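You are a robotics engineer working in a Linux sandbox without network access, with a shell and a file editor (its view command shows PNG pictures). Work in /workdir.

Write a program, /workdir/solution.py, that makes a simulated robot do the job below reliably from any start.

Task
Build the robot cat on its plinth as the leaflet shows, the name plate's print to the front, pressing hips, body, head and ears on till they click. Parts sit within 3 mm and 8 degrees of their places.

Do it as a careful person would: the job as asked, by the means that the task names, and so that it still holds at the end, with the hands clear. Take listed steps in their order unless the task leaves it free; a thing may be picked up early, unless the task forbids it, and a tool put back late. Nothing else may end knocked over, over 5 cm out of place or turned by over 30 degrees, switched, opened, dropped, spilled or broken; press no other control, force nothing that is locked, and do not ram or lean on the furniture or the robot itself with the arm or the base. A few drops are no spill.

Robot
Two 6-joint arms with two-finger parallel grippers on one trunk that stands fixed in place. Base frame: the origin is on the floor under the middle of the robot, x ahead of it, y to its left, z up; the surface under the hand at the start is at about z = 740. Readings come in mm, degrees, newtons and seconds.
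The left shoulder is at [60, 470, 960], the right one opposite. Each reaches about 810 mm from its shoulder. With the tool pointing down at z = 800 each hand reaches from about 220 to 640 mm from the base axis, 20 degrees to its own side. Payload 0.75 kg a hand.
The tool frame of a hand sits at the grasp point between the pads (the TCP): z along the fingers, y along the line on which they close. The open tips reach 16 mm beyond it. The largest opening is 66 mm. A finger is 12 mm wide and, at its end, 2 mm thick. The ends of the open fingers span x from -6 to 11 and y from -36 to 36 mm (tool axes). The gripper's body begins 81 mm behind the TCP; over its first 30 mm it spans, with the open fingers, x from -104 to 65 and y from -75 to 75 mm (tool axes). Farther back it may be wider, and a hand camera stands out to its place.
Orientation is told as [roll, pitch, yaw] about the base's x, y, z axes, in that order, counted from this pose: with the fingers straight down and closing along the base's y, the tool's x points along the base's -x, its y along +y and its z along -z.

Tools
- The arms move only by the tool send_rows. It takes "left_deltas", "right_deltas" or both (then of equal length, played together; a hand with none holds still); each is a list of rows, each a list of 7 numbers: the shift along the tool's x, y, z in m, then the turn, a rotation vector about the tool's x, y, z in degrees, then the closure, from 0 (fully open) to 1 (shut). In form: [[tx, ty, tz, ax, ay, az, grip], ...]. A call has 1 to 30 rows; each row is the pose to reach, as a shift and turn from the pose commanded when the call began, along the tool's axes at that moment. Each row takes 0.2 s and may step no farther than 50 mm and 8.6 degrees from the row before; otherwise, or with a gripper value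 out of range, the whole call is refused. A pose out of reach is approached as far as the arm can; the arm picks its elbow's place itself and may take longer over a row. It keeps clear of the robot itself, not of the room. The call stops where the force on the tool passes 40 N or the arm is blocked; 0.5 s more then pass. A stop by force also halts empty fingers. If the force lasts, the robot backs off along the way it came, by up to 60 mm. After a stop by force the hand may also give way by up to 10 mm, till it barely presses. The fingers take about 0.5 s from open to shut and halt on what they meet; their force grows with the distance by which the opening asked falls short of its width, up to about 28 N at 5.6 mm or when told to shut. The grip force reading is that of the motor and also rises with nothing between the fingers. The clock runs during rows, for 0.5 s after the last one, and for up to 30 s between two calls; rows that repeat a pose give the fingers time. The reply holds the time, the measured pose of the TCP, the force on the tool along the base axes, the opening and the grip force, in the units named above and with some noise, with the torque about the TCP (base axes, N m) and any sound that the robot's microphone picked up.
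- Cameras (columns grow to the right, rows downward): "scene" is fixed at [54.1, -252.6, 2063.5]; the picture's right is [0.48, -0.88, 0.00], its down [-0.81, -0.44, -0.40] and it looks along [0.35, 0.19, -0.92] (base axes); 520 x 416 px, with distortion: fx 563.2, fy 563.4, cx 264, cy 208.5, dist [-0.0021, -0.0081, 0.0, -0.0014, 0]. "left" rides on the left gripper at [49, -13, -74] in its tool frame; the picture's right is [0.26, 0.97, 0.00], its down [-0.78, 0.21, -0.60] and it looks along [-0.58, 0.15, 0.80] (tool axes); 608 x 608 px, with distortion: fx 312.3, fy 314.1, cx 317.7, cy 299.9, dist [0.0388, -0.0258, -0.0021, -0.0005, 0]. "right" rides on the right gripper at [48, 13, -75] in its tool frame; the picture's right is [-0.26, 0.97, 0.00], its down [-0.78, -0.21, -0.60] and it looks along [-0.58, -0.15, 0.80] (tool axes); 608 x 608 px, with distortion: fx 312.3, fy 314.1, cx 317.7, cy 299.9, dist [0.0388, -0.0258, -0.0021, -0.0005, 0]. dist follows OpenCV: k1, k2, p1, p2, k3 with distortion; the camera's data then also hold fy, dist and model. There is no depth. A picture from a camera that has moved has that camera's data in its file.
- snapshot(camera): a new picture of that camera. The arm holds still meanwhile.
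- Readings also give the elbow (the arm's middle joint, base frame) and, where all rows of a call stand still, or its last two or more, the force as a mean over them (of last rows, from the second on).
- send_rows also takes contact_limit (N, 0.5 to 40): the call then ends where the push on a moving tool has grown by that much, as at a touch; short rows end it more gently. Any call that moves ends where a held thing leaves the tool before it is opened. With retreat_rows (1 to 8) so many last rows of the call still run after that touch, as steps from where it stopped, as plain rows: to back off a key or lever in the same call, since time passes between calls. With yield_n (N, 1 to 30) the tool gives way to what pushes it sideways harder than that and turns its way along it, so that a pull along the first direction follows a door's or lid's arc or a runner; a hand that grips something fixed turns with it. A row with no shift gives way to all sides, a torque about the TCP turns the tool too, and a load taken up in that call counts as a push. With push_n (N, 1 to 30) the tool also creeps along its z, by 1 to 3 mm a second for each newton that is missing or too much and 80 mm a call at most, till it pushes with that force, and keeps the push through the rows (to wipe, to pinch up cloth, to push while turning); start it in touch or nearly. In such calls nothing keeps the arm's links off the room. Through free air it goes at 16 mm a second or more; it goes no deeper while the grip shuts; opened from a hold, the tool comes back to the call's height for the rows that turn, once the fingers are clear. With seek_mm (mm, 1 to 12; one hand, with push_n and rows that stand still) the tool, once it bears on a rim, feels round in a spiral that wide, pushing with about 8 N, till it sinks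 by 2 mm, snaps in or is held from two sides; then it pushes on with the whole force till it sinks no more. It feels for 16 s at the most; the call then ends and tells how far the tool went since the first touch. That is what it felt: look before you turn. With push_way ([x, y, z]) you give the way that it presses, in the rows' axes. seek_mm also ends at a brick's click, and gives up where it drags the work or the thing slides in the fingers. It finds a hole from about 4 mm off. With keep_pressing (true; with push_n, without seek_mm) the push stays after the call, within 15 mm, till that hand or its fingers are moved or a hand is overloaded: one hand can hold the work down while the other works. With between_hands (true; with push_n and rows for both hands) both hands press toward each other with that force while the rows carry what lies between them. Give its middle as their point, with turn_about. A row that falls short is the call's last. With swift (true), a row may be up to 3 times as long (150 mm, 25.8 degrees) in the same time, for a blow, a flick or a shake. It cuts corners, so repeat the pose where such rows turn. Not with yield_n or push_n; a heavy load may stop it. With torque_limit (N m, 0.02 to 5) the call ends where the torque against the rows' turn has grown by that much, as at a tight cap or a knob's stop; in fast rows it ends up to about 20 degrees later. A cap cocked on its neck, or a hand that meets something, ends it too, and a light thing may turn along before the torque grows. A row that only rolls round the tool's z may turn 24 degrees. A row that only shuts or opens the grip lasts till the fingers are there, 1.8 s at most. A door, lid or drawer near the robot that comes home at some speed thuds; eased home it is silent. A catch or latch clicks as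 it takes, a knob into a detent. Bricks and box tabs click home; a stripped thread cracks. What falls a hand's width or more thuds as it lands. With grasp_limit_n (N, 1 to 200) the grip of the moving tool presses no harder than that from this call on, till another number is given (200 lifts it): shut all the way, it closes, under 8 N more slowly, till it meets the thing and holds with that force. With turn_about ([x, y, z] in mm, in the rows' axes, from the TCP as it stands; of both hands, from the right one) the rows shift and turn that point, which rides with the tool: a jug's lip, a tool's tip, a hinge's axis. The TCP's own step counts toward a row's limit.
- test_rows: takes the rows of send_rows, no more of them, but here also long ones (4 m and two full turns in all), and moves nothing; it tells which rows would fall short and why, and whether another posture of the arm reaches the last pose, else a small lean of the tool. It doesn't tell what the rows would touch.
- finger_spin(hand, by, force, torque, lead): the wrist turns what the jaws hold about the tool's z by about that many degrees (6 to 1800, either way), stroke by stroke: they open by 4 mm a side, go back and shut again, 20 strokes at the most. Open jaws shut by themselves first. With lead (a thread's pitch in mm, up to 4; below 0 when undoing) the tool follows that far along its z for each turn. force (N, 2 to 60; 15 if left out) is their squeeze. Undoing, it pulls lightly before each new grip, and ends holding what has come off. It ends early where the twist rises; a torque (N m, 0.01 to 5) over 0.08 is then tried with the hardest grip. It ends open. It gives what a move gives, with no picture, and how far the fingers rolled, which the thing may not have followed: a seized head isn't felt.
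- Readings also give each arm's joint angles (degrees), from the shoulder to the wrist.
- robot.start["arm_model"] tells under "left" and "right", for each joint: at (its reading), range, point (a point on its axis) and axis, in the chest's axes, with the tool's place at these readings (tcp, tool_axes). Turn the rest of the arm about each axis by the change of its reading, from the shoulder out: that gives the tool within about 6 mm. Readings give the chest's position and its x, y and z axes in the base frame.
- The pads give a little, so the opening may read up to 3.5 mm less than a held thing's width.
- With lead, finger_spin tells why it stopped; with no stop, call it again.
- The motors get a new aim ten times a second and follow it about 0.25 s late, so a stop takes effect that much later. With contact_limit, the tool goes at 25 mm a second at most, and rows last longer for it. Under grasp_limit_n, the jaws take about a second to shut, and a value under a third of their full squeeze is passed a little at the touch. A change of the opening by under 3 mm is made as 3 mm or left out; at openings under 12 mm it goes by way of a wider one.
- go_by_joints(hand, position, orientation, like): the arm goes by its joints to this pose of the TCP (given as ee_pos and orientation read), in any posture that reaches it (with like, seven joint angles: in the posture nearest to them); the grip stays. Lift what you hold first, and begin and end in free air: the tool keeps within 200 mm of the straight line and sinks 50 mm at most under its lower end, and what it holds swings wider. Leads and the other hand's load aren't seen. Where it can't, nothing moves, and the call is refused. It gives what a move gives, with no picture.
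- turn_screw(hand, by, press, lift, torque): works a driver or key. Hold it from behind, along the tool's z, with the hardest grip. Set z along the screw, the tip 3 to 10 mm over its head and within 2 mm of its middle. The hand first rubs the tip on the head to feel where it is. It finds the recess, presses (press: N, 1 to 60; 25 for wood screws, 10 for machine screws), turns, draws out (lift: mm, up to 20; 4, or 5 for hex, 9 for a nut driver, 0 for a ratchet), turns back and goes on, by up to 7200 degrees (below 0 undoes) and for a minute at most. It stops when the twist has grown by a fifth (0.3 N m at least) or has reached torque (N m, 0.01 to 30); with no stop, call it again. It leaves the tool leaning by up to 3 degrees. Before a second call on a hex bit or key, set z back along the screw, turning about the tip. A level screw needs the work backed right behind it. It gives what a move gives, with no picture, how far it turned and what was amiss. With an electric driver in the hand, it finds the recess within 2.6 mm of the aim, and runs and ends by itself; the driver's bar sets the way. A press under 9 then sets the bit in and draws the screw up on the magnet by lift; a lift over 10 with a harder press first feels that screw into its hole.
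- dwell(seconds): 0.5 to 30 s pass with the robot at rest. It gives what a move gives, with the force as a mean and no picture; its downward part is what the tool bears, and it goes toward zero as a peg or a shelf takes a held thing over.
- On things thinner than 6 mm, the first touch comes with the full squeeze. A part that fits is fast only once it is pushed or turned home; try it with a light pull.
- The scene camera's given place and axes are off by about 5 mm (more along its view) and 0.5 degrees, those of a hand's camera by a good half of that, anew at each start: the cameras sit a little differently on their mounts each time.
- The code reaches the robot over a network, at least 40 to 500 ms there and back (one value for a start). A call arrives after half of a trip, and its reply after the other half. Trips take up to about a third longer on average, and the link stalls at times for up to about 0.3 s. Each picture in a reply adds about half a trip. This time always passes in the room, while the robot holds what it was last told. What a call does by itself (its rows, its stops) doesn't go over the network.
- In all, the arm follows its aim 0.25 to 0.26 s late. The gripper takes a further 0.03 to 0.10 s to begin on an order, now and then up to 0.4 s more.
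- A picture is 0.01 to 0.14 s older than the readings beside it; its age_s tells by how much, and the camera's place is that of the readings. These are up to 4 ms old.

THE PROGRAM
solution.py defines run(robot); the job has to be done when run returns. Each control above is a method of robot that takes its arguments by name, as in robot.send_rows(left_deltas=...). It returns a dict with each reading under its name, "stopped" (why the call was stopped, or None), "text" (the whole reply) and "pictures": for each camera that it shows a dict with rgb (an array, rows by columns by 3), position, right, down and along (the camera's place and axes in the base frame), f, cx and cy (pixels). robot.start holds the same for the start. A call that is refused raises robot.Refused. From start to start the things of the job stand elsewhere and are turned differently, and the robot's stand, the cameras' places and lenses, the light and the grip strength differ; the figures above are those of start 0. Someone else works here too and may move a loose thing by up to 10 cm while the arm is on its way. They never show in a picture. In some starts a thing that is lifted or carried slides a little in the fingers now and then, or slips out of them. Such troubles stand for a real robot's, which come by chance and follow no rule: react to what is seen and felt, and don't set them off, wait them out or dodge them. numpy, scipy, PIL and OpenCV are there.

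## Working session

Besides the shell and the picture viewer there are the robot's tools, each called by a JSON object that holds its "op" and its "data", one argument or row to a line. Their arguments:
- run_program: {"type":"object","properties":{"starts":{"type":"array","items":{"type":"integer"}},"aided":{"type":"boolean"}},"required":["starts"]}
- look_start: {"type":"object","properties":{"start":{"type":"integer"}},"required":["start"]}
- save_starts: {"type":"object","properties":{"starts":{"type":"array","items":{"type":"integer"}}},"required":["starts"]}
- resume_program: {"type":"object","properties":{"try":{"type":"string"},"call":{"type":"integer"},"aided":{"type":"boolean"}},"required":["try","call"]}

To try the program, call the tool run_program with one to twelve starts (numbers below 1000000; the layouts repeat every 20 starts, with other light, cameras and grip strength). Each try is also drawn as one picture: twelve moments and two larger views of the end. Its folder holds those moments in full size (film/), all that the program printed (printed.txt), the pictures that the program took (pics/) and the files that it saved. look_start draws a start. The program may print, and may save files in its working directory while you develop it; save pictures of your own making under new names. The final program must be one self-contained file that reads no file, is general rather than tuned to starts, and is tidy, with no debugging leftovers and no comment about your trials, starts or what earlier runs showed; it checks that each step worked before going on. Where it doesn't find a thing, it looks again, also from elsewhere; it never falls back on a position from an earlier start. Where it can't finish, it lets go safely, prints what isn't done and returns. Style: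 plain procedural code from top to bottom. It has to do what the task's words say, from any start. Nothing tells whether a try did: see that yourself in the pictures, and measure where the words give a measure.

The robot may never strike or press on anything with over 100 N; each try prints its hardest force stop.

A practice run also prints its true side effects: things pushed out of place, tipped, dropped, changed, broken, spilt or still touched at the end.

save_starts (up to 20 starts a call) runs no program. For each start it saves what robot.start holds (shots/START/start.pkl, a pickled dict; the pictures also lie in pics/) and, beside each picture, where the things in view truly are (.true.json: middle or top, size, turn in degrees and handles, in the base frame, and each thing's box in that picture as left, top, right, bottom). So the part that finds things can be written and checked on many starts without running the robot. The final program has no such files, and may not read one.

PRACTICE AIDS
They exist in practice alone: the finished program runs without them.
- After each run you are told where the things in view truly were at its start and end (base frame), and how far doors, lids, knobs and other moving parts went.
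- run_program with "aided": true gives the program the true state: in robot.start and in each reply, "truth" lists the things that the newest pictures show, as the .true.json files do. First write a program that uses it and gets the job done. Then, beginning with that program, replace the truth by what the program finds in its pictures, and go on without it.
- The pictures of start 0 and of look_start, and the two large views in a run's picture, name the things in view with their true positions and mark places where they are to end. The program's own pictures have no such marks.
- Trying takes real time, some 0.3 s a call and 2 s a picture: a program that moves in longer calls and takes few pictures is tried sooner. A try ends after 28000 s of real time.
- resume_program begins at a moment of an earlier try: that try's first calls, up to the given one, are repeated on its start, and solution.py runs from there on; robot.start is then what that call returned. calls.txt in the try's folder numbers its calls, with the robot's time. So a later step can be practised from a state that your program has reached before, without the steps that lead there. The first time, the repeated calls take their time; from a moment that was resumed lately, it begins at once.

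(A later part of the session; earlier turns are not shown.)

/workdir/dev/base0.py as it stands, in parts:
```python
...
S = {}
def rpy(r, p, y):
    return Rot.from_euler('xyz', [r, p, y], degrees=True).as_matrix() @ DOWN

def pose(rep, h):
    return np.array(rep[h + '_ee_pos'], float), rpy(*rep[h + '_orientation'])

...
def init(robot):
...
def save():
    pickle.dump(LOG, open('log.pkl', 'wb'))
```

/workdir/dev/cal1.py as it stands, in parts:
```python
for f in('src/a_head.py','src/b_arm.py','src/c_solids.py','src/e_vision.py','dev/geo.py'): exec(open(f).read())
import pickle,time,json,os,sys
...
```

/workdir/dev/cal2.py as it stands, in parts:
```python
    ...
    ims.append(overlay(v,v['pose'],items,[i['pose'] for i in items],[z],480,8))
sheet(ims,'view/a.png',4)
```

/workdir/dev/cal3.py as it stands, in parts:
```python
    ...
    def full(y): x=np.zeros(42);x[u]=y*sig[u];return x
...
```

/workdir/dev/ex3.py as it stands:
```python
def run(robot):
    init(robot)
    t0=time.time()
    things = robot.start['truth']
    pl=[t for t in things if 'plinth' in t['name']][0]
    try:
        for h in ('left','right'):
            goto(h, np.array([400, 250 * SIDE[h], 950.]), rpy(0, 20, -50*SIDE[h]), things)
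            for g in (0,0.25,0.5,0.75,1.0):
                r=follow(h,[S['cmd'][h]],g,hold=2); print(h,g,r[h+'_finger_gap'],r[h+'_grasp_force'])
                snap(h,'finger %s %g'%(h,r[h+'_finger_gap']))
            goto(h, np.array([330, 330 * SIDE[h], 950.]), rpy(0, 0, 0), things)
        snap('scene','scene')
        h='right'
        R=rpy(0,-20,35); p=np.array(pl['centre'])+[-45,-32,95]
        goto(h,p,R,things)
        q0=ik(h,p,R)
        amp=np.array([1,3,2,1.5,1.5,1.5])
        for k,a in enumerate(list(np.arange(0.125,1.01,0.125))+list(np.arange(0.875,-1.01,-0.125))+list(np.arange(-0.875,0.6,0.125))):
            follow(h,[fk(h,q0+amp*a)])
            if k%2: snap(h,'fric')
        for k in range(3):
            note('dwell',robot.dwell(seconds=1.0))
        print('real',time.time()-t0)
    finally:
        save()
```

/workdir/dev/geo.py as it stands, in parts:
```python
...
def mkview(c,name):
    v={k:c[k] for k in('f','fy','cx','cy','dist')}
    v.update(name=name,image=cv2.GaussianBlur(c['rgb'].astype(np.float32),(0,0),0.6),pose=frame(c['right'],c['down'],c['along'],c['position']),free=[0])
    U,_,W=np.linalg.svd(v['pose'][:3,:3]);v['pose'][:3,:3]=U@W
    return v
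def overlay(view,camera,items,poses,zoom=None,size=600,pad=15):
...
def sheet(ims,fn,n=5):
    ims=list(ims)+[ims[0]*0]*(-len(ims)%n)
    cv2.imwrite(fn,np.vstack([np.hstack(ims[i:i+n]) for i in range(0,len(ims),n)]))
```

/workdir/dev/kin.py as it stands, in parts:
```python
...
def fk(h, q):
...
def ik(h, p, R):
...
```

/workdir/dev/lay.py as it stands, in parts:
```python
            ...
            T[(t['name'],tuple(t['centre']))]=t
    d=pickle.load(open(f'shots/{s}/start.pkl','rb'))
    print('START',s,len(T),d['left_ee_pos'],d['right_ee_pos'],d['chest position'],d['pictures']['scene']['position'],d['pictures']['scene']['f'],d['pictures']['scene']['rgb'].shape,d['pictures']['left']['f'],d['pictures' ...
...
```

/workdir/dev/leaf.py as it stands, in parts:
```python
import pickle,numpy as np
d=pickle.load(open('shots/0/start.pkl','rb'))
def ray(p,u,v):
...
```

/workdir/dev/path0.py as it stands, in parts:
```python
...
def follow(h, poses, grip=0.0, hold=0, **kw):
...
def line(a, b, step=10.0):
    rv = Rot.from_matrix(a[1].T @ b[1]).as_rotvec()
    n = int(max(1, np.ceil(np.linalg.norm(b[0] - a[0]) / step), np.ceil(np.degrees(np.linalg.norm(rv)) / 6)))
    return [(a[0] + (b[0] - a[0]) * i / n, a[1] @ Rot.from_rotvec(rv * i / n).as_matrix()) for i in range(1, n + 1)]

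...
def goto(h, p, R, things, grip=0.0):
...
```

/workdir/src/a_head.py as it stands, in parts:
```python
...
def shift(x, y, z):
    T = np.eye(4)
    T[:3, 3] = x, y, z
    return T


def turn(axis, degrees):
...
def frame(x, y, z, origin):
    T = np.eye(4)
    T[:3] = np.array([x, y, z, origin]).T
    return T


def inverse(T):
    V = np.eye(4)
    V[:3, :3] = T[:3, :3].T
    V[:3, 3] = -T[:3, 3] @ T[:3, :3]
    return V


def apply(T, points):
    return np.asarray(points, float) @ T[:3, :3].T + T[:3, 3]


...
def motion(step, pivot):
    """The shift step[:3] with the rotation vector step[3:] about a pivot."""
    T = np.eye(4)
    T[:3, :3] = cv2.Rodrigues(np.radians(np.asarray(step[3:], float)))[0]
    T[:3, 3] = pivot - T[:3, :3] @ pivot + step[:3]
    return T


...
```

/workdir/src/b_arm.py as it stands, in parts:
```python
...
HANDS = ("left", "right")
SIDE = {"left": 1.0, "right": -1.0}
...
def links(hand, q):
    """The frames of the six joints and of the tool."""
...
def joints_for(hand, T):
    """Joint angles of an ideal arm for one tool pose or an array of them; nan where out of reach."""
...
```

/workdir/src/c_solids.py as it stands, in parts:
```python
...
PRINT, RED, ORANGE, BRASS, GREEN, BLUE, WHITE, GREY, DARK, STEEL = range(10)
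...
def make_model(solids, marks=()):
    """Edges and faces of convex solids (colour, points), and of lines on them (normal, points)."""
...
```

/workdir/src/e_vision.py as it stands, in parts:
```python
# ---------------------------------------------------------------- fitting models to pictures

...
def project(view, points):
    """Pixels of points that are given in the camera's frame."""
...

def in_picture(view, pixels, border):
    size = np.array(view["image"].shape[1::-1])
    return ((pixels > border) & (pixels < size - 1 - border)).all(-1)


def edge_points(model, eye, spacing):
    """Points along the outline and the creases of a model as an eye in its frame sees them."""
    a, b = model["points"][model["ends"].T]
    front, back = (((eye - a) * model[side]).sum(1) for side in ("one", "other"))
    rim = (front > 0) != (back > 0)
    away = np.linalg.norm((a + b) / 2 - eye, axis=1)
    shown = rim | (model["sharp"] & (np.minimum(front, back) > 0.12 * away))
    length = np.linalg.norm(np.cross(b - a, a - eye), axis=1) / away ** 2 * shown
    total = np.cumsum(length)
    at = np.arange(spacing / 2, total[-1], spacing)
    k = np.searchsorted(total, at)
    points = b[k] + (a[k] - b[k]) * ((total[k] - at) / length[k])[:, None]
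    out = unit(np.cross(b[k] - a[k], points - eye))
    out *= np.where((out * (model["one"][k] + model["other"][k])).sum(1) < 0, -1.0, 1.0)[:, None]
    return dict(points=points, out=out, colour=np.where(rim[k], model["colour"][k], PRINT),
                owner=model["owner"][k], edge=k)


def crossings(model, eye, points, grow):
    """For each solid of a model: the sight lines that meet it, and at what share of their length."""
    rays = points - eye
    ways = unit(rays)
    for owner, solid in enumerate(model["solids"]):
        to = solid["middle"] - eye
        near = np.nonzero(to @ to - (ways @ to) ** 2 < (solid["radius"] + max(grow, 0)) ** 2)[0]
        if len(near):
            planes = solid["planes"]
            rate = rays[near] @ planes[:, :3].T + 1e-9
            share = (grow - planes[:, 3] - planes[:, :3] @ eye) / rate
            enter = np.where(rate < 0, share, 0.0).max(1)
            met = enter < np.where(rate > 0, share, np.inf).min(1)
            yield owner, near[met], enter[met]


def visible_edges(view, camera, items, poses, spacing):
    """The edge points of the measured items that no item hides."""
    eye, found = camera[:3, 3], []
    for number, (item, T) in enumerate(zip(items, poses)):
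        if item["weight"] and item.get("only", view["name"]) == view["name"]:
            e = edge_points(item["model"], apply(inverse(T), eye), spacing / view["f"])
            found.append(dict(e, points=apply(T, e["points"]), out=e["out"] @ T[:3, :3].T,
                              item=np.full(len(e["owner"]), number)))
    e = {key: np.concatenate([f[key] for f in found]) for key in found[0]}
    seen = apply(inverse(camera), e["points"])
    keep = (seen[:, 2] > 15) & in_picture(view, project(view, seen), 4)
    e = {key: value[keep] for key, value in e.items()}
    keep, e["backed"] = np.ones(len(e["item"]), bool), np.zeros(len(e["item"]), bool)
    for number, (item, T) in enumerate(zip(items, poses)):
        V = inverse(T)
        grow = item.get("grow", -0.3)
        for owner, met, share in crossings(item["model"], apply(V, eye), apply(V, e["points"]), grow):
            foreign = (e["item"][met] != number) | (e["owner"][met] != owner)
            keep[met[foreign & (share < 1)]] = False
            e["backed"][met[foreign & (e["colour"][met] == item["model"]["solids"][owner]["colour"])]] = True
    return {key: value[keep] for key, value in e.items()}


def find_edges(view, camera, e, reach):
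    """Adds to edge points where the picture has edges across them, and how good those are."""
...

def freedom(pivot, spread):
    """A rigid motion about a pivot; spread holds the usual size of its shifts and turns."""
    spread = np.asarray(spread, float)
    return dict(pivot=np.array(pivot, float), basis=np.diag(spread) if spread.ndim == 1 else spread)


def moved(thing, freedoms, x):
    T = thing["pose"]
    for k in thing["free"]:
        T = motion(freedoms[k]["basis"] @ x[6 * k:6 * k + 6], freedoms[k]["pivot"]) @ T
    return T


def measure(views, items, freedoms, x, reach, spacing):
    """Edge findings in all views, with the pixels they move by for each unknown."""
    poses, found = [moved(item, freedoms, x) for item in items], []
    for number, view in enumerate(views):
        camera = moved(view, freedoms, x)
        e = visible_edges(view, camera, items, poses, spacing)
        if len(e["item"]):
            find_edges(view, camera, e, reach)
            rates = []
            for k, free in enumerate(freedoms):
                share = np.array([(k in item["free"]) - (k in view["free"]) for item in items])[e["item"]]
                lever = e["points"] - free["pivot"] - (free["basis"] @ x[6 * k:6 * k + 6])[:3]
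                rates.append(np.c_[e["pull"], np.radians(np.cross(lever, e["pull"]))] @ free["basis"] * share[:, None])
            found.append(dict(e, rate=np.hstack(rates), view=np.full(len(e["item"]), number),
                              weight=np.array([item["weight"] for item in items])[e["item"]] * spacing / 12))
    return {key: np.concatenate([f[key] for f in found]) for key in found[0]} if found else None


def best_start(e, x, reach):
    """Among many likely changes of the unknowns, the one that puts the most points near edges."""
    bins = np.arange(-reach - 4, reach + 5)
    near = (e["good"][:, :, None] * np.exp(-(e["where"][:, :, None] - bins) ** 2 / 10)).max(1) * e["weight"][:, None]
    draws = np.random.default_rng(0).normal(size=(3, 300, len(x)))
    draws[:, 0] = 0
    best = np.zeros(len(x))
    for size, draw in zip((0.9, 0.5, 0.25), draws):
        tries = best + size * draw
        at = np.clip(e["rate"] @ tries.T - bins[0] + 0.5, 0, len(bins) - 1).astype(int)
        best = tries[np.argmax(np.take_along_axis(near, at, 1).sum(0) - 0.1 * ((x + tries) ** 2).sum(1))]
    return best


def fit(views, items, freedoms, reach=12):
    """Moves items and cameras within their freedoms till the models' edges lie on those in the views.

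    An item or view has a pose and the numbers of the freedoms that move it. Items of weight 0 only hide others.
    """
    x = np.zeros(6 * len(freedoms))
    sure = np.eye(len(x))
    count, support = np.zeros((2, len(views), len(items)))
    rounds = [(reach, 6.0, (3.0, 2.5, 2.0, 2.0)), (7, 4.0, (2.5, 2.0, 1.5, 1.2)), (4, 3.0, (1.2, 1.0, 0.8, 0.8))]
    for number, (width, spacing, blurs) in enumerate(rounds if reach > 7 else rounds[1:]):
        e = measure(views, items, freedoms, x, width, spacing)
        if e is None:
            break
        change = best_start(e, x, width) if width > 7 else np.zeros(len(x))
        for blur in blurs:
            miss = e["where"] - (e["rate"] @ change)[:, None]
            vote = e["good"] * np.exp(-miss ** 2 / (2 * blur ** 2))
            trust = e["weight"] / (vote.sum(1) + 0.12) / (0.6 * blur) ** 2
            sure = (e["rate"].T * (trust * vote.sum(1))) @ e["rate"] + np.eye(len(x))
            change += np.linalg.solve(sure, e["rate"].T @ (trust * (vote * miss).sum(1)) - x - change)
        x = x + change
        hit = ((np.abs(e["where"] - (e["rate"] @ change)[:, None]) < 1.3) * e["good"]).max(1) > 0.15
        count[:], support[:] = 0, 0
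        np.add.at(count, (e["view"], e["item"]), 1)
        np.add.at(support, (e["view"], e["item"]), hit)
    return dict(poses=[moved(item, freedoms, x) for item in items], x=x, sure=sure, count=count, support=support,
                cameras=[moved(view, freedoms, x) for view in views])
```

```bash
cd /workdir
cat > dev/t.py <<'E'
for f in('src/a_head.py','src/b_arm.py'): exec(open(f).read())
import pickle
np.set_printoptions(precision=3,suppress=True,linewidth=200)
AX=[2,1,1,2,1,2]
def tool(r,h):
    o=r[h+'_orientation'];return shift(*r[h+'_ee_pos'])@turn(2,o[2])@turn(1,o[1])@turn(0,o[0])@turn(1,180)
def grav(h,q):
    F=links(h,q);s=-SIDE[h]
    ms=[(1,0.8,apply(F[1],[20,0,200])),(2,0.75,apply(F[2],[0,0,180])),(4,0.12,apply(F[4],[0,0,45])),(5,0.62,apply(F[6],[-15,0,-100]))]
    return np.array([sum(np.cross(c-F[j][:3,3],[0,0,-9.81e-3*m])@F[j][:3,AX[j]] for k,m,c in ms if k>=j)*(s if AX[j]==2 else 1) for j in range(6)])
for run,h in(('004_start2','right'),('004_start2','left'),('005_start0','right'),('005_start6','right'),('005_start13','right')):
    L=pickle.load(open(f'runs/{run}/log.pkl','rb'));X=[];Y=[];G=[]
    for t,r,c in L:
        if t!='move':continue
        T=tool(r,h);q=joints_for(h,T);qc=joints_for(h,frame(*c[h][1].T,c[h][0]));F=links(h,q)
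        f=np.array(r[h+'_contact_force']);m=np.array(r[h+'_torque'])
        if q[4]<25: continue
        Y.append([(np.cross(T[:3,3]-F[j][:3,3],f)/1000+m)@F[j][:3,AX[j]]*(-SIDE[h] if AX[j]==2 else 1) for j in range(6)]);X.append(q-qc);G.append(grav(h,q))
    X,Y,G=map(np.array,(X,Y,G));print(run,h)
    for j in range(6):
        A=np.c_[Y[:,j],G[:,j],np.ones(len(X))];c=np.linalg.lstsq(A,X[:,j],rcond=1e-6)[0];print('  ',j,c,round((A@c-X[:,j]).std(),3),np.percentile(X[:,j],[3,97]),np.percentile(Y[:,j],[3,97]),np.percentile(G[:,j],[3,97]))
E
python3 dev/t.py
cat > dev/ex4.py <<'E'
def run(robot):
    init(robot)
    np.set_printoptions(precision=2,suppress=True,linewidth=200)
    things = robot.start['truth']
    h='right'
    out=open('out.txt','w')
    def show(tag,r):
        p,R=pose(r,h)
        print(tag,ik(h,p,R)-q0,p,r[h+'_contact_force'],r['time_s'],r['stopped'],[l for l in r['text'].split('\n') if not l.startswith(('left_','right_','chest','time','right joints'))],file=out)
    try:
        R=rpy(0,-20,20); p=np.array([600,-480,775.])
        goto(h,p+[0,0,90],R,things,1.0)
        q0=ik(h,p,R)
        show('arrive',follow(h,line(S['cmd'][h],(p,R)),1.0))
        for k in range(4): show('zero',follow(h,[S['cmd'][h]],1.0))
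        for k in range(3): show('zero x5',follow(h,[S['cmd'][h]],1.0,hold=4))
        qm=ik(h,*pose(S['rep'],h)); qc=qm-[0,1.0,0,0.3,0.4,0]
        show('centre',follow(h,[fk(h,qc)],1.0))
        for k in range(8): show('wiggle',follow(h,[fk(h,qc+[0,0.1*(-1)**k,0,0,0,0])],1.0))
        for k in range(6): show('wiggle big',follow(h,[fk(h,qc+[0,0.6*(-1)**k,0,0,0,0])],1.0))
        for k in range(8): show('waist',follow(h,[fk(h,qc+[0.05*(k+1),0,0,0,0,0])],1.0))
        show('back',follow(h,[(p,R)],1.0))
        show('contact',follow(h,line((p,R),(p-[0,0,40],R),2),1.0,contact_limit=5))
        for k in range(2): show('zero',follow(h,[S['cmd'][h]],1.0))
        for k in range(4): show('down3',follow(h,[(S['cmd'][h][0]-[0,0,3],R)],1.0))
        for k in range(8): show('up8',follow(h,[(S['cmd'][h][0]+[0,0,8],R)],1.0))
        show('push',follow(h,[S['cmd'][h]],1.0,hold=20,push_n=8,push_way=[float(x) for x in R.T@[0,0,-1]]))
        for k in range(2): show('zero',follow(h,[S['cmd'][h]],1.0))
        show('seek',follow(h,[S['cmd'][h]],1.0,hold=3,push_n=8,seek_mm=4,push_way=[float(x) for x in R.T@[0,0,-1]]))
        for k in range(2): show('zero',follow(h,[S['cmd'][h]],1.0))
        show('up',follow(h,line(S['cmd'][h],(S['cmd'][h][0]+[0,0,80],R)),1.0))
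    finally:
        save(); out.close()
E
cat dev/base0.py dev/kin.py dev/path0.py dev/ex4.py > solution.py
```

```text
004_start2 right
   0 [-0.01   0.     0.011] 0.147 [-0.252  0.288] [-1.961  2.915] [0. 0.]
   1 [ 0.001 -0.066  0.677] 0.875 [-0.77   2.184] [-1.857  2.992] [3.435 9.406]
   2 [ 0.049 -0.463  1.389] 0.424 [-1.381  0.64 ] [-5.054  6.086] [2.259 3.838]
   3 [0.032 0.449 0.224] 0.261 [-0.374  0.79 ] [-1.119  0.882] [-0.493  0.432]
   4 [0.078 0.55  0.117] 0.367 [-0.299  1.15 ] [-3.859  5.775] [-0.329  0.339]
   5 [ 0.097  3.383 -0.016] 0.304 [-0.612  0.536] [-0.076  0.064] [-0.05   0.025]
004_start2 left
   0 [-0.034  0.    -0.022] 0.091 [-0.255  0.102] [-1.05  1.85] [-0.  0.]
   1 [-0.14   0.203 -0.923] 0.567 [-0.048  2.6  ] [-0.7    2.166] [4.847 8.787]
   2 [ 0.081 -0.163  0.58 ] 0.2 [-0.348  0.958] [-3.993  5.123] [2.783 3.546]
   3 [ 0.534 -0.523 -0.278] 0.514 [-1.36   0.083] [-0.691  0.511] [-0.362  0.272]
   4 [0.028 0.402 0.072] 0.191 [-0.224  0.653] [-2.981  4.581] [-0.298  0.093]
   5 [-1.792  0.672  0.214] 0.216 [-0.057  0.803] [-0.048  0.076] [-0.042  0.038]
005_start0 right
   0 [0.191 0.    0.002] 0.113 [-0.196  0.237] [-0.734  0.38 ] [0. 0.]
   1 [ 0.408  0.177 -0.915] 0.439 [-0.577  2.35 ] [-2.87   4.156] [5.725 8.16 ]
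   2 [ 0.099  0.023 -0.415] 0.187 [-0.742  0.026] [-2.872  3.438] [3.284 3.71 ]
   3 [ 0.41  -6.721  0.529] 0.14 [-0.     0.688] [-0.267  0.231] [0.015 0.072]
   4 [ 0.136  1.161 -0.   ] 0.182 [-0.255  0.703] [-1.681  1.9  ] [-0.13   0.345]
   5 [ 2.489 -3.677 -0.129] 0.21 [-0.488  0.249] [-0.079  0.074] [-0.002  0.002]
005_start6 right
   0 [ 0.178  0.    -0.002] 0.133 [-0.253  0.218] [-0.794  0.568] [0. 0.]
   1 [ 0.367  0.275 -1.877] 0.649 [-0.607  2.278] [-3.064  4.02 ] [5.625 8.466]
   2 [ 0.06  -0.362  1.049] 0.263 [-0.772  0.314] [-3.161  5.045] [3.278 3.76 ]
   3 [ 0.521 -5.802  0.436] 0.12 [0.014 0.625] [-0.263  0.312] [0.009 0.07 ]
   4 [0.066 1.112 0.035] 0.188 [-0.14   0.758] [-2.241  2.779] [-0.132  0.348]
   5 [  3.128 -32.297  -0.049] 0.169 [-0.522  0.314] [-0.093  0.082] [-0.002  0.002]
005_start13 right
   0 [0.23  0.    0.054] 0.125 [-0.171  0.289] [-0.819  0.459] [0. 0.]
   1 [ 0.4    0.148 -0.833] 0.485 [-0.495  1.992] [-2.59   3.692] [5.043 7.678]
   2 [ 0.122  0.068 -0.41 ] 0.209 [-0.607  0.336] [-2.798  4.1  ] [3.275 3.637]
   3 [ 0.308 12.858 -0.598] 0.199 [-0.591  0.108] [-0.258  0.276] [0.018 0.042]
   4 [ 0.088  1.323 -0.082] 0.158 [-0.143  0.662] [-1.554  2.339] [-0.132  0.348]
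   5 [  2.026 -12.258   0.073] 0.173 [-0.193  0.55 ] [-0.087  0.114] [-0.003  0.001]
```

{"op": "run_program", "data": {
  "starts": [2],
  "aided": true
}}

```text
start 2: the program ran to its end; ended at 87 s after 55 calls; force stops 0; side effects: none; picture: runs/006_start2/film.png
truly, at the start (base frame, mm): weighted plinth middle [574.0, -42.0, 781.0], turned -94.0 degrees; robot boot middle [396.0, 69.0, 751.0], turned -102.0 degrees; ribbed leg middle [651.0, 67.0, 753.0], turned -107.0 degrees; robot arm middle [564.0, 168.0, 768.0], turned 66.0 degrees; robot boot middle [438.0, -133.0, 751.0], turned -82.0 degrees; ribbed leg middle [568.0, -177.0, 753.0], turned -56.0 degrees; robot arm middle [512.0, -262.0, 768.0], turned -71.0 degrees; cat tail middle [564.0, -290.0, 774.0], turned -41.0 degrees; bell collar middle [569.0, -373.0, 745.0], turned -92.0 degrees; name plate middle [423.0, 156.0, 749.0], turned -86.0 degrees; hip block middle [642.0, 161.0, 758.0], turned -86.0 degrees; robot body middle [643.0, 276.0, 783.0], turned -76.0 degrees; cat head middle [673.0, -257.0, 771.0], turned -130.0 degrees; cat ear middle [495.0, 207.0, 757.0], turned -103.0 degrees; cat ear middle [417.0, -289.0, 757.0], turned -86.0 degrees
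truly, at the end (base frame, mm): weighted plinth middle [574.0, -42.0, 781.0], turned -94.0 degrees; robot boot middle [396.0, 69.0, 751.0], turned -102.0 degrees; ribbed leg middle [651.0, 67.0, 753.0], turned -107.0 degrees; robot arm middle [564.0, 168.0, 768.0], turned 66.0 degrees; robot boot middle [438.0, -133.0, 751.0], turned -82.0 degrees; ribbed leg middle [568.0, -177.0, 753.0], turned -56.0 degrees; robot arm middle [512.0, -262.0, 768.0], turned -71.0 degrees; cat tail middle [564.0, -290.0, 774.0], turned -41.0 degrees; bell collar middle [569.0, -373.0, 745.0], turned -92.0 degrees; name plate middle [423.0, 156.0, 749.0], turned -86.0 degrees; hip block middle [642.0, 161.0, 758.0], turned -86.0 degrees; robot body middle [643.0, 276.0, 783.0], turned -76.0 degrees; cat head middle [673.0, -257.0, 771.0], turned -130.0 degrees; cat ear middle [495.0, 207.0, 757.0], turned -103.0 degrees; cat ear middle [417.0, -289.0, 757.0], turned -86.0 degrees; dotted tape roll middle [875.0, -610.0, 747.0], turned -117.0 degrees
STOP stopped in row 4 (right hand): the force on the tool changed by as much as was asked; the commanded pose now lies on the row's line, as far along as the tool got []
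```

```bash
cd /workdir; cat runs/006_start2/out.txt
```

```text
arrive [ 0.   -0.39 -0.37  1.28  0.62 -0.85] [ 602.2 -477.2  780.5] [4.0, -0.3, 4.6] 6.5 None []
zero [ 0.   -0.35 -0.37  1.3   0.59 -0.87] [ 602.2 -477.2  780.2] [4.3, -0.6, 5.4] 7.5 None []
zero [ 0.   -0.35 -0.37  1.3   0.59 -0.87] [ 602.2 -477.2  780.2] [2.8, 0.5, 6.0] 8.5 None []
zero [ 0.   -0.35 -0.37  1.3   0.59 -0.87] [ 602.2 -477.2  780.2] [3.9, 0.1, 5.2] 9.5 None []
zero [ 0.   -0.35 -0.37  1.3   0.59 -0.87] [ 602.2 -477.2  780.2] [3.4, -0.3, 4.7] 10.6 None []
zero x5 [ 0.   -0.35 -0.37  1.3   0.59 -0.87] [ 602.2 -477.2  780.2] [2.7, -0.5, 4.3] 12.4 None []
zero x5 [ 0.   -0.35 -0.37  1.3   0.59 -0.87] [ 602.2 -477.2  780.2] [3.6, -0.4, 4.7] 14.2 None []
zero x5 [ 0.   -0.35 -0.37  1.3   0.59 -0.87] [ 602.2 -477.2  780.2] [3.4, -0.3, 4.8] 16.1 None []
centre [-0.03 -0.26 -0.46  1.85  0.44 -1.27] [ 603.2 -476.6  780.2] [1.3, -0.3, -1.9] 17.1 None []
wiggle [-0.   -0.28 -0.44  1.79  0.42 -1.1 ] [ 603.2 -476.5  780.3] [0.7, -0.8, -0.9] 18.1 None []
wiggle [-0.03 -0.28 -0.42  1.96  0.46 -1.26] [ 603.  -476.4  780.2] [0.8, 0.2, -3.5] 19.1 None []
wiggle [-0.03 -0.28 -0.42  1.96  0.46 -1.26] [ 603.  -476.4  780.2] [2.1, -0.7, -1.6] 20.1 None []
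wiggle [-0.03 -0.28 -0.42  1.96  0.46 -1.26] [ 603.  -476.4  780.2] [2.3, 0.3, -3.1] 21.1 None []
wiggle [-0.03 -0.28 -0.42  1.96  0.46 -1.26] [ 603.  -476.4  780.2] [2.8, -0.9, -1.4] 22.1 None []
wiggle [-0.03 -0.28 -0.42  1.96  0.46 -1.26] [ 603.  -476.4  780.2] [2.5, 0.6, -4.0] 23.1 None []
wiggle [-0.03 -0.28 -0.42  1.96  0.46 -1.26] [ 603.  -476.4  780.2] [2.6, -0.7, -1.9] 24.2 None []
wiggle [-0.03 -0.28 -0.42  1.96  0.46 -1.26] [ 603.  -476.4  780.2] [2.3, -0.7, -3.0] 25.2 None []
wiggle big [ 0.02 -0.31 -0.35  2.1   0.35 -1.16] [ 603.1 -475.8  780.3] [-0.3, 0.0, 0.7] 26.2 None []
wiggle big [ 0.   -0.31 -0.34  2.05  0.57 -1.41] [ 602.3 -475.8  780. ] [1.6, -0.3, -4.4] 27.2 None []
wiggle big [ 0.   -0.29 -0.4   2.14  0.4  -1.29] [ 603.2 -475.8  780.3] [4.5, -1.1, 1.0] 28.2 None []
wiggle big [-0.01 -0.3  -0.34  2.27  0.27 -1.42] [ 603.3 -475.8  780.3] [7.3, -0.2, -5.1] 29.3 None []
wiggle big [-0.   -0.28 -0.41  1.84  0.51 -0.86] [ 602.7 -476.3  780. ] [-8.4, 0.4, 0.1] 30.3 None []
wiggle big [-0.04 -0.27 -0.45  2.28  0.74 -1.81] [ 602.4 -475.6  780.1] [-2.9, 1.2, -5.2] 31.3 None []
waist [-0.   -0.28 -0.43  2.44  0.43 -1.91] [ 603.4 -475.3  780.5] [2.8, -0.8, -1.8] 32.4 None []
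waist [ 0.01 -0.25 -0.46  2.22  0.59 -1.72] [ 602.9 -475.4  780.1] [-3.7, -0.5, -2.7] 33.4 None []
waist [ 0.01 -0.25 -0.46  2.22  0.59 -1.72] [ 602.9 -475.4  780.1] [-3.6, 0.0, -1.2] 34.5 None []
waist [ 0.01 -0.26 -0.45  2.17  0.56 -1.59] [ 602.9 -475.5  780.1] [-8.4, -0.6, -2.7] 35.5 None []
waist [ 0.15 -0.34 -0.3   2.27  0.53 -1.55] [ 602.4 -474.   780.2] [-6.4, -0.3, -2.6] 36.5 None []
waist [ 0.15 -0.34 -0.3   2.27  0.53 -1.55] [ 602.4 -474.   780.2] [-6.6, 0.2, -2.7] 37.5 None []
waist [ 0.15 -0.34 -0.3   2.27  0.53 -1.55] [ 602.4 -474.   780.2] [-7.2, -0.3, -1.3] 38.5 None []
waist [ 0.31 -0.3  -0.4   2.07  0.63 -1.22] [ 602.5 -472.8  780.2] [-4.9, 0.2, -1.6] 39.6 None []
back [ 0.27 -0.23 -0.44  1.4   0.32 -1.  ] [ 603.2 -474.8  779.7] [-0.1, 0.8, 3.9] 40.7 None []
contact [ 0.18  0.44 -0.4   1.6  -0.02 -1.16] [ 602.  -475.4  773.6] [-0.5, 0.8, -2.4] 42.4 stopped in row 4 (right hand): the force on the tool changed by as much as was asked; the commanded pose now lies on the row's line, as far along as the tool got ["stopped in row 4 (right hand): the force on the tool changed by as much as was asked; the commanded pose now lies on the row's line, as far along as the tool got"]
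zero [ 0.18  0.44 -0.4   1.6  -0.02 -1.16] [ 602.  -475.4  773.6] [-1.8, 0.3, -0.9] 43.4 None []
zero [ 0.18  0.44 -0.4   1.6  -0.02 -1.16] [ 602.  -475.4  773.6] [-1.0, 0.6, -1.6] 44.5 None []
down3 [ 0.2   0.41 -0.34  1.71 -0.14 -1.24] [ 602.1 -475.1  773.7] [-3.1, 1.6, 2.3] 45.5 None []
down3 [ 0.18  0.38 -0.31  1.93 -0.29 -1.45] [ 602.6 -475.1  774.1] [-4.9, 0.8, 4.5] 46.5 None []
down3 [ 0.16  0.49 -0.41  2.06 -0.51 -1.66] [ 603.6 -475.2  773.8] [-6.0, 0.0, 4.8] 47.5 None []
down3 [ 0.18  0.78 -0.38  2.09 -0.97 -1.64] [ 604.  -475.4  771.4] [-5.8, 0.7, 5.2] 48.5 None []
up8 [ 0.2   0.81 -0.34  1.98 -0.61 -1.53] [ 602.4 -475.   770.5] [-1.4, 1.0, -1.4] 49.6 None []
up8 [ 0.17  0.84 -0.4   1.67  0.3  -1.19] [ 599.7 -475.   769.6] [3.5, -0.3, -5.0] 50.6 None []
up8 [ 0.17  0.49 -0.43  1.2   1.26 -0.73] [ 597.7 -475.   771.9] [7.7, -0.1, -7.2] 51.7 None []
up8 [ 0.19 -0.35 -0.36  0.95  2.14 -0.39] [ 597.  -474.6  778.5] [4.0, 1.1, -8.1] 52.7 None []
up8 [ 0.11 -1.36 -0.32  0.78  3.15 -0.17] [ 596.5 -474.9  786.8] [4.1, 0.1, -7.3] 53.7 None []
up8 [ 0.15 -2.22 -0.36  0.34  4.07  0.45] [ 596.1 -474.8  794. ] [0.8, -0.5, -8.7] 54.7 None []
up8 [ 0.19 -3.21 -0.34 -0.16  5.18  1.04] [ 595.  -474.6  802. ] [-1.0, 1.4, -7.7] 55.8 None []
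up8 [ 0.13 -3.89 -0.6  -0.4   6.09  1.3 ] [ 595.3 -475.2  808.7] [-1.5, 0.9, -8.4] 56.8 None []
push [ 0.11  1.58 -0.72  2.56 -1.67 -2.26] [ 606.  -475.9  766.5] [2.2, 0.1, 5.3] 61.8 None []
zero [ 0.11  1.58 -0.72  2.56 -1.67 -2.26] [ 606.  -475.9  766.5] [2.8, 0.8, 4.4] 62.9 None []
zero [ 0.11  1.58 -0.72  2.56 -1.67 -2.26] [ 606.  -475.9  766.5] [2.0, 0.0, 5.3] 63.9 None []
seek [ 0.56  1.21  2.23  2.31 -5.59 -1.73] [ 600.  -475.1  758.7] [13.4, -7.0, 9.0] 81.8 None ['the right tool went since the first touch: [-5.3, 1.0, 0.0]']
zero [ 0.54  1.21  2.22  2.38 -5.56 -1.9 ] [ 600.  -475.1  758.7] [14.7, -6.5, 7.7] 82.8 None []
zero [ 0.54  1.21  2.22  2.38 -5.56 -1.9 ] [ 600.  -475.1  758.7] [14.4, -7.5, 8.2] 83.8 None []
up [ 1.39 -5.9   2.98 -0.83  4.06  2.69] [ 584.7 -465.1  809.9] [1.1, -0.7, -7.3] 86.4 None []
```

```bash
cd /workdir; cat > dev/t.py <<'E'
for f in('src/a_head.py','src/b_arm.py'): exec(open(f).read())
import pickle
np.set_printoptions(precision=2,suppress=True,linewidth=200)
AX=[2,1,1,2,1,2]
def tool(r,h):
    o=r[h+'_orientation'];return shift(*r[h+'_ee_pos'])@turn(2,o[2])@turn(1,o[1])@turn(0,o[0])@turn(1,180)
def grav(h,q):
    F=links(h,q);s=-SIDE[h]
    ms=[(1,0.8,apply(F[1],[20,0,200])),(2,0.75,apply(F[2],[0,0,180])),(4,0.12,apply(F[4],[0,0,45])),(5,0.62,apply(F[6],[-15,0,-100]))]
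    return np.array([sum(np.cross(c-F[j][:3,3],[0,0,-9.81e-3*m])@F[j][:3,AX[j]] for k,m,c in ms if k>=j)*(s if AX[j]==2 else 1) for j in range(6)])
for runs,h in((('004_start2','006_start2'),'right'),(('004_start2',),'left'),(('005_start0',),'right'),(('005_start6',),'right'),(('005_start13',),'right')):
  D=[]
  for run in runs:
    L=pickle.load(open(f'runs/{run}/log.pkl','rb'))
    for t,r,c in L:
        if t!='move':continue
        if r['stopped']:break
        T=tool(r,h);q=joints_for(h,T);qc=joints_for(h,frame(*c[h][1].T,c[h][0]));F=links(h,q)
        if q[4]<25 or (D and np.allclose(qc,D[-1][-1])): continue
        ax=np.array([F[j][:3,AX[j]]*(-SIDE[h] if AX[j]==2 else 1) for j in range(6)])
        J=np.c_[np.cross(ax,[T[:3,3]-F[j][:3,3] for j in range(6)])/1000,ax]
        D.append((J,q-qc,grav(h,q),np.r_[r[h+'_contact_force'],r[h+'_torque']],qc))
  for name,fn in [('pos',lambda J:np.linalg.pinv(J[:,:3]))]+[('full',lambda J:np.linalg.inv(J)[:3])]+[('damp%g'%l,lambda J,l=l:np.linalg.solve(J.T@J+np.diag([0,0,0,l,l,l]),J.T)[:3]) for l in(0.3,1,3)]:
    A=np.vstack([np.c_[fn(J)*e,-(fn(J)*g)[:,1:5]] for J,e,g,f,_ in D]);y=np.concatenate([d[3][:3] for d in D])
    c=np.linalg.lstsq(A,y,rcond=None)[0];print(runs[0],h,name,c,round((A@c-y).std(),2),round(y.std(),2))
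E
python3 dev/t.py
```

```text
004_start2 right pos [-0.48  1.72  8.81  1.12  7.98 -0.   -0.1  -0.59 15.83  5.02] 5.15 8.5
004_start2 right full [ 2.12  2.64  0.22  2.61 -0.83 -1.47  0.23 -0.08 -0.89 -3.29] 4.0 8.5
004_start2 right damp0.3 [ 0.49  2.83  3.04 -1.11  6.29 -1.04  0.   -0.65  5.77  2.31] 4.9 8.5
004_start2 right damp1 [ 0.27  2.03  6.67 -1.45  8.78 -2.74 -0.1  -0.59 11.66  5.46] 4.81 8.5
004_start2 right damp3 [ 0.12  1.82  8.08 -1.11  8.42 -5.35 -0.1  -0.55 12.48  5.13] 4.98 8.5
004_start2 left pos [ 1.16  2.    7.56  2.67  8.27  0.    0.07 -0.18 13.2  12.83] 5.14 10.49
004_start2 left full [ 0.57  3.15  0.75 -0.04 -1.2  -0.49  0.47  0.    0.02 -1.82] 2.45 10.49
004_start2 left damp0.3 [ 0.89  3.42  2.51  0.11  5.41 -1.38  0.36 -0.37  3.15  4.29] 4.93 10.49
004_start2 left damp1 [ 0.4   2.38  5.43  2.12 10.11  1.32  0.09 -0.24  7.83 14.5 ] 4.82 10.49
004_start2 left damp3 [ 0.58  2.07  6.83  3.3   9.4   8.32  0.05 -0.16  7.28 13.59] 4.97 10.49
005_start0 right pos [ 1.73  2.53  3.53 -0.28  5.64 -0.    0.14 -0.21 -3.55  3.34] 2.06 3.91
005_start0 right full [  1.56   1.42   1.72  -0.98  -3.98  -0.09   0.18  -0.01 -23.52  -2.  ] 1.98 3.91
005_start0 right damp0.3 [  1.21   1.66   3.46   0.62  -0.89   0.45   0.19  -0.27 -11.91   2.08] 2.56 3.91
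005_start0 right damp1 [ 1.2   2.64  3.9   0.13  7.6   0.92  0.03 -0.35 -2.81  0.98] 2.1 3.91
005_start0 right damp3 [ 1.28  2.62  3.62  0.15  6.62  1.87  0.1  -0.21 -2.93  2.43] 2.01 3.91
005_start6 right pos [  1.44   2.91   2.75   0.05   6.5    0.     0.19  -0.49 -12.91  10.06] 3.45 5.36
005_start6 right full [  1.55   2.05   1.82  -0.76  -4.76  -0.23   0.15  -0.15 -15.38  -5.1 ] 2.82 5.36
005_start6 right damp0.3 [  1.38   2.52   2.85  -1.19   3.05  -0.06   0.06  -0.41 -42.4    0.14] 3.72 5.36
005_start6 right damp1 [  1.48   3.15   3.23   0.02   9.16  -0.12   0.05  -0.28 -14.74   4.59] 3.3 5.36
005_start6 right damp3 [  1.5    3.03   2.99   0.08   7.47  -0.21   0.16  -0.33 -12.27   8.38] 3.37 5.36
005_start13 right pos [ 1.68  2.41  4.4   1.37  4.94 -0.    0.15 -0.44 12.74  7.2 ] 2.22 3.82
005_start13 right full [ 0.69  1.8   2.56 -1.73 -3.2   0.15  0.13 -0.11 12.39 -2.38] 2.06 3.82
005_start13 right damp0.3 [ 1.92  2.06  3.61  3.54  0.29 -0.42  0.1  -0.25 28.61  0.08] 2.39 3.82
005_start13 right damp1 [ 1.64  2.53  4.34  1.32  6.61 -0.12  0.06 -0.29 12.71  3.53] 2.18 3.82
005_start13 right damp3 [ 1.68  2.48  4.4   1.15  5.75 -0.16  0.13 -0.32 10.68  6.  ] 2.18 3.82
```

```bash
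cd /workdir
python3 - <<'E'
s=open('src/e_vision.py').read()
a=s.index('def freedom(');b=s.index('def best_start')
s=s[:a]+'''def freedom(pivot, spread):
    """A rigid motion about a pivot: the usual sizes of its shifts and turns, or a matrix of such motions."""
    spread = np.asarray(spread, float)
    return np.array(pivot, float), np.diag(spread)[:, spread > 0] if spread.ndim == 1 else spread


def moved(thing, columns, x):
    T = thing["pose"]
    for name, (pivot, basis) in thing["free"].items():
        T = motion(basis @ x[columns[name]], pivot) @ T
    return T


def measure(views, items, columns, x, reach, spacing):
    """Edge findings in all views, with the pixels that they move by for each unknown."""
    poses, found = [moved(item, columns, x) for item in items], []
    for number, view in enumerate(views):
        camera = moved(view, columns, x)
        e = visible_edges(view, camera, items, poses, spacing)
        if not len(e["item"]):
            continue
        find_edges(view, camera, e, reach)
        rate = np.zeros((len(e["item"]), len(x)), np.float32)
        movers = [(item, e["item"] == k, 1) for k, item in enumerate(items) if item["weight"]]
        for thing, rows, sign in movers + [(view, e["item"] >= 0, -1)]:
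            for name, (pivot, basis) in thing["free"].items():
                lever, pull = e["points"][rows] - pivot - (basis @ x[columns[name]])[:3], e["pull"][rows]
                rate[rows, columns[name]] += sign * np.c_[pull, np.radians(np.cross(lever, pull))] @ basis
        found.append(dict(e, rate=rate, view=np.full(len(rate), number),
                          weight=np.array([item["weight"] for item in items])[e["item"]] * spacing / 12))
    return {key: np.concatenate([f[key] for f in found]) for key in found[0]} if found else None


'''+s[b:]
s=s.replace('def fit(views, items, freedoms, reach=12):','def fit(views, items, reach=12):')
s=s.replace("    An item or view has a pose and the numbers of the freedoms that move it. Items of weight 0 only hide others.","    Freedoms of the same name move together. Items of weight 0 only hide others.")
s=s.replace("    x = np.zeros(6 * len(freedoms))\n",'''    sizes = {name: basis.shape[1] for thing in views + items for name, (_, basis) in thing["free"].items()}
    columns = {name: slice(end - sizes[name], end) for name, end in zip(sizes, np.cumsum(list(sizes.values())))}
    x = np.zeros(sum(sizes.values()))
''').replace('measure(views, items, freedoms, x,','measure(views, items, columns, x,')
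a=s.index('    return dict(poses=')
s=s[:a]+'''    return dict(poses=[moved(item, columns, x) for item in items], count=count, support=support,
                cameras=[moved(view, columns, x) for view in views], sure=sure,
                x={name: x[where] for name, where in columns.items()})


'''
s=s.replace(''' and item.get("only", view["name"]) == view["name"]''','')
s=s.replace('''    keep = (seen[:, 2] > 15) & in_picture(view, project(view, seen), 4)
''','''    keep = (seen[:, 2] > 15) & sample(view["clear"], project(view, seen))
''')
a=s.index('def in_picture');b=s.index('def edge_points')
s=s[:a]+'''def sample(image, pixels):
    at = np.clip(pixels + 0.5, 0, np.array(image.shape[1::-1]) - 1).astype(int)
    return image[at[..., 1], at[..., 0]]


'''+s[b:]
s=s.replace('''        grow = item.get("grow", -0.3)
''','').replace('apply(V, e["points"]), grow):','apply(V, e["points"])):').replace('def crossings(model, eye, points, grow):','def crossings(model, eye, points):').replace('(solid["radius"] + max(grow, 0)) ** 2','solid["radius"] ** 2').replace('(grow - planes','(-0.3 - planes')
open('src/e_vision.py','w').write(s)
s=open('dev/geo.py').read()
s=s.replace("free=[0])","free={},clear=np.pad(np.ones(np.array(c['rgb'].shape[:2])-10,bool),5));v['cx']-=0.5;v['cy']-=0.3")
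open('dev/geo.py','w').write(s)
E
cat > dev/fing.py <<'E'
for f in('src/a_head.py','src/b_arm.py','src/c_solids.py','src/e_vision.py','dev/geo.py'): exec(open(f).read())
import pickle
np.set_printoptions(precision=2,suppress=True,linewidth=200)
def tool(r,h):
    o=r[h+'_orientation'];return shift(*r[h+'_ee_pos'])@turn(2,o[2])@turn(1,o[1])@turn(0,o[0])@turn(1,180)
V=[];E={h:[] for h in HANDS}
for s in range(20):
    d=pickle.load(open(f'shots/{s}/start.pkl','rb'))
    for h in HANDS:
        v=mkview(d['pictures'][h],h);E[h].append(inverse(tool(d,h))@v['pose']);V.append(dict(v,key=(s,h),gap=d[h+'_finger_gap']))
for h in HANDS:
    m=np.mean(E[h],0);U,_,W=np.linalg.svd(m[:3,:3]);m[:3,:3]=U@W;E[h]=m
for s in(0,6,13):
    for t,r,c in pickle.load(open(f'runs/005_start{s}/log.pkl','rb')):
        if t.startswith('finger') and float(t.split()[2])>10: h=t.split()[1];V.append(dict(mkview(r['pictures'][h],h),key=(s,h),gap=float(t.split()[2])))
keys=sorted(set(v['key'] for v in V));X={k:np.zeros(6) for k in keys}
def pts(p): return np.array([[x,y,16] for x in p[0:2] for y in p[2:4]]+[[x,y,-30] for x in p[4:6] for y in p[6:8]],float)
p=np.array([-3,9,0,2,-15.5,20,4,14.]);p0=p.copy()
KN={(2,'left'):[4.72,-1.18,-3.78,0.08,0.19,0.04],(2,'right'):[-0.42,-2.4,0.47,0.06,-0.22,0.03]}
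for it,(reach,blur) in enumerate([(14,5),(12,4),(10,3),(8,2),(8,2),(6,1.5),(5,1),(4,1),(4,.8),(4,.8)]):
    M=make_model([(DARK,pts(p))]);M['sharp'][:]=False;N=8+6*len(keys);H=np.zeros((N,N));b=np.zeros(N);sup=[];ims=[]
    for v in V:
        k=v['key'];h=k[1];piv=E[h][:3,3]
        M2=make_model([(DARK,pts(p)*[1,-1,1])]);M2['sharp'][:]=False
        items=[dict(model=m,pose=shift(0,s*v['gap']/2,0),free={},weight=1) for m,s in((M,1),(M2,-1))]
        v['pose']=motion(X[k],piv)@E[h]
        if it in(0,1,3) and v['gap']>60:
            v['free']={'c':freedom(piv,[3,3,3,0,0,0])};X[k][:3]+=fit([v],items,25)['x']['c']*3;v['pose']=motion(X[k],piv)@E[h]
        v['free']={'c':freedom(v['pose'][:3,3],np.ones(6))}
        e=measure([v],items,{'c':slice(0,6)},np.zeros(6),reach,3)
        vote=e['good']*np.exp(-e['where']**2/2/blur**2);m=e['points'][:,2]>-15;w=vote.sum(1)/(vote.sum(1)+.12)*.3/blur**2*m;r=(vote*e['where']).sum(1)/(vote.sum(1)+1e-9)
        sup.append((((abs(e['where'])<1.)*e['good']).max(1)>.15)[m].mean())
        J=np.zeros((len(r),N));c=8+6*keys.index(k);J[:,c:c+6]=e['rate']
        for i,(mm,s) in enumerate(((M,1),(M2,-1))):
            q=e['item']==i;en=mm['ends'][e['edge'][q]];A,B=mm['points'][en.T];t=(np.linalg.norm(e['points'][q]-[0,s*v['gap']/2,0]-A,axis=1)/np.linalg.norm(B-A,axis=1))[:,None]
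            for a in range(8):
                dp=(pts(p+np.eye(8)[a])-pts(p))*[1,s,1];J[q,a]=(((1-t)*dp[en[:,0]]+t*dp[en[:,1]])*e['pull'][q]).sum(1)
        H+=(J.T*w)@J;b+=J.T@(w*r)
        if it==9 and k[0]==6 and v['gap']>30 and not 40<v['gap']<60: ims.append(overlay(v,v['pose'],items,[i['pose'] for i in items],[0,1],600))
    for a,s in enumerate([3,3,.02,.3,3,3,3,3]): H[a,a]+=1/s**2;b[a]-=(p-p0)[a]/s**2
    for i,k in enumerate(keys):
        s=np.array([.25,.25,.25,.05,.05,.15] if k in KN else [2.5,2.5,2.5,.2,.2,.2]);c=np.arange(6)+8+6*i;H[c,c]+=1/s**2;b[c]-=(X[k]-KN.get(k,0))/s**2
    x=np.linalg.solve(H,b);p+=x[:8]
    for i,k in enumerate(keys): X[k]+=x[8+6*i:14+6*i]
    print(it,p,np.mean(sup).round(2),np.sort(sup)[:4])
A=np.array(list(X.values()));print(A.mean(0),A.std(0),abs(A).max(0));print([X[k] for k in KN]);sheet(ims,'view/a.png',3)
d=pickle.load(open('shots/0/start.pkl','rb'));d2=pickle.load(open('shots/8/start.pkl','rb'))
for dd,uv in((d,(20,232)),(d,(330,405)),(d2,(470,170)),(d2,(485,400))):
  c=dd['pictures']['scene'];r=c['right']*(uv[0]-c['cx'])/c['f']+c['down']*(uv[1]-c['cy'])/c['f']+c['along'];print([c['position']+r*(z-c['position'][2])/r[2] for z in(790,833)])
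E
python3 dev/fing.py
```

```text
0 [ -2.07   7.95   0.     2.04 -17.69  18.25   4.3   18.96] 0.64 [0.38 0.41 0.49 0.49]
1 [ -1.76   7.99   0.     2.06 -17.78  17.87   4.32  20.83] 0.93 [0.62 0.68 0.73 0.75]
2 [ -1.73   8.06   0.     2.02 -17.81  17.71   4.32  21.27] 0.93 [0.65 0.69 0.74 0.76]
3 [ -1.74   8.16  -0.     1.95 -17.75  17.62   4.31  21.43] 0.95 [0.61 0.77 0.79 0.84]
4 [ -1.74   8.17  -0.     1.94 -17.75  17.58   4.31  21.51] 0.95 [0.66 0.77 0.81 0.85]
5 [ -1.74   8.2   -0.     1.88 -17.72  17.55   4.3   21.56] 0.95 [0.66 0.78 0.81 0.85]
6 [ -1.73   8.22  -0.01   1.83 -17.69  17.55   4.28  21.57] 0.96 [0.66 0.77 0.8  0.85]
7 [ -1.73   8.23  -0.01   1.82 -17.69  17.55   4.28  21.56] 0.96 [0.66 0.77 0.8  0.84]
8 [ -1.72   8.24  -0.01   1.8  -17.7   17.55   4.28  21.56] 0.96 [0.66 0.77 0.8  0.84]
9 [ -1.72   8.24  -0.01   1.8  -17.69  17.55   4.28  21.56] 0.96 [0.66 0.77 0.8  0.84]
[ 0.55 -1.09  0.57  0.02  0.01  0.03] [2.39 1.82 2.63 0.1  0.07 0.13] [4.88 4.45 6.39 0.29 0.23 0.35]
[array([ 4.72, -1.14, -3.76,  0.08,  0.19,  0.01]), array([-0.57, -2.27,  0.38,  0.05, -0.23,  0.09])]
[array([205.16, 502.51, 790.  ]), array([200.05, 477.01, 833.  ])]
[array([ 206.47, -330.56,  790.  ]), array([ 201.32, -327.93,  833.  ])]
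[array([ 201.24, -276.74,  790.  ]), array([ 212.39, -217.93,  833.  ])]
[array([179.69, 272.66, 790.  ]), array([192.13, 298.74, 833.  ])]
```

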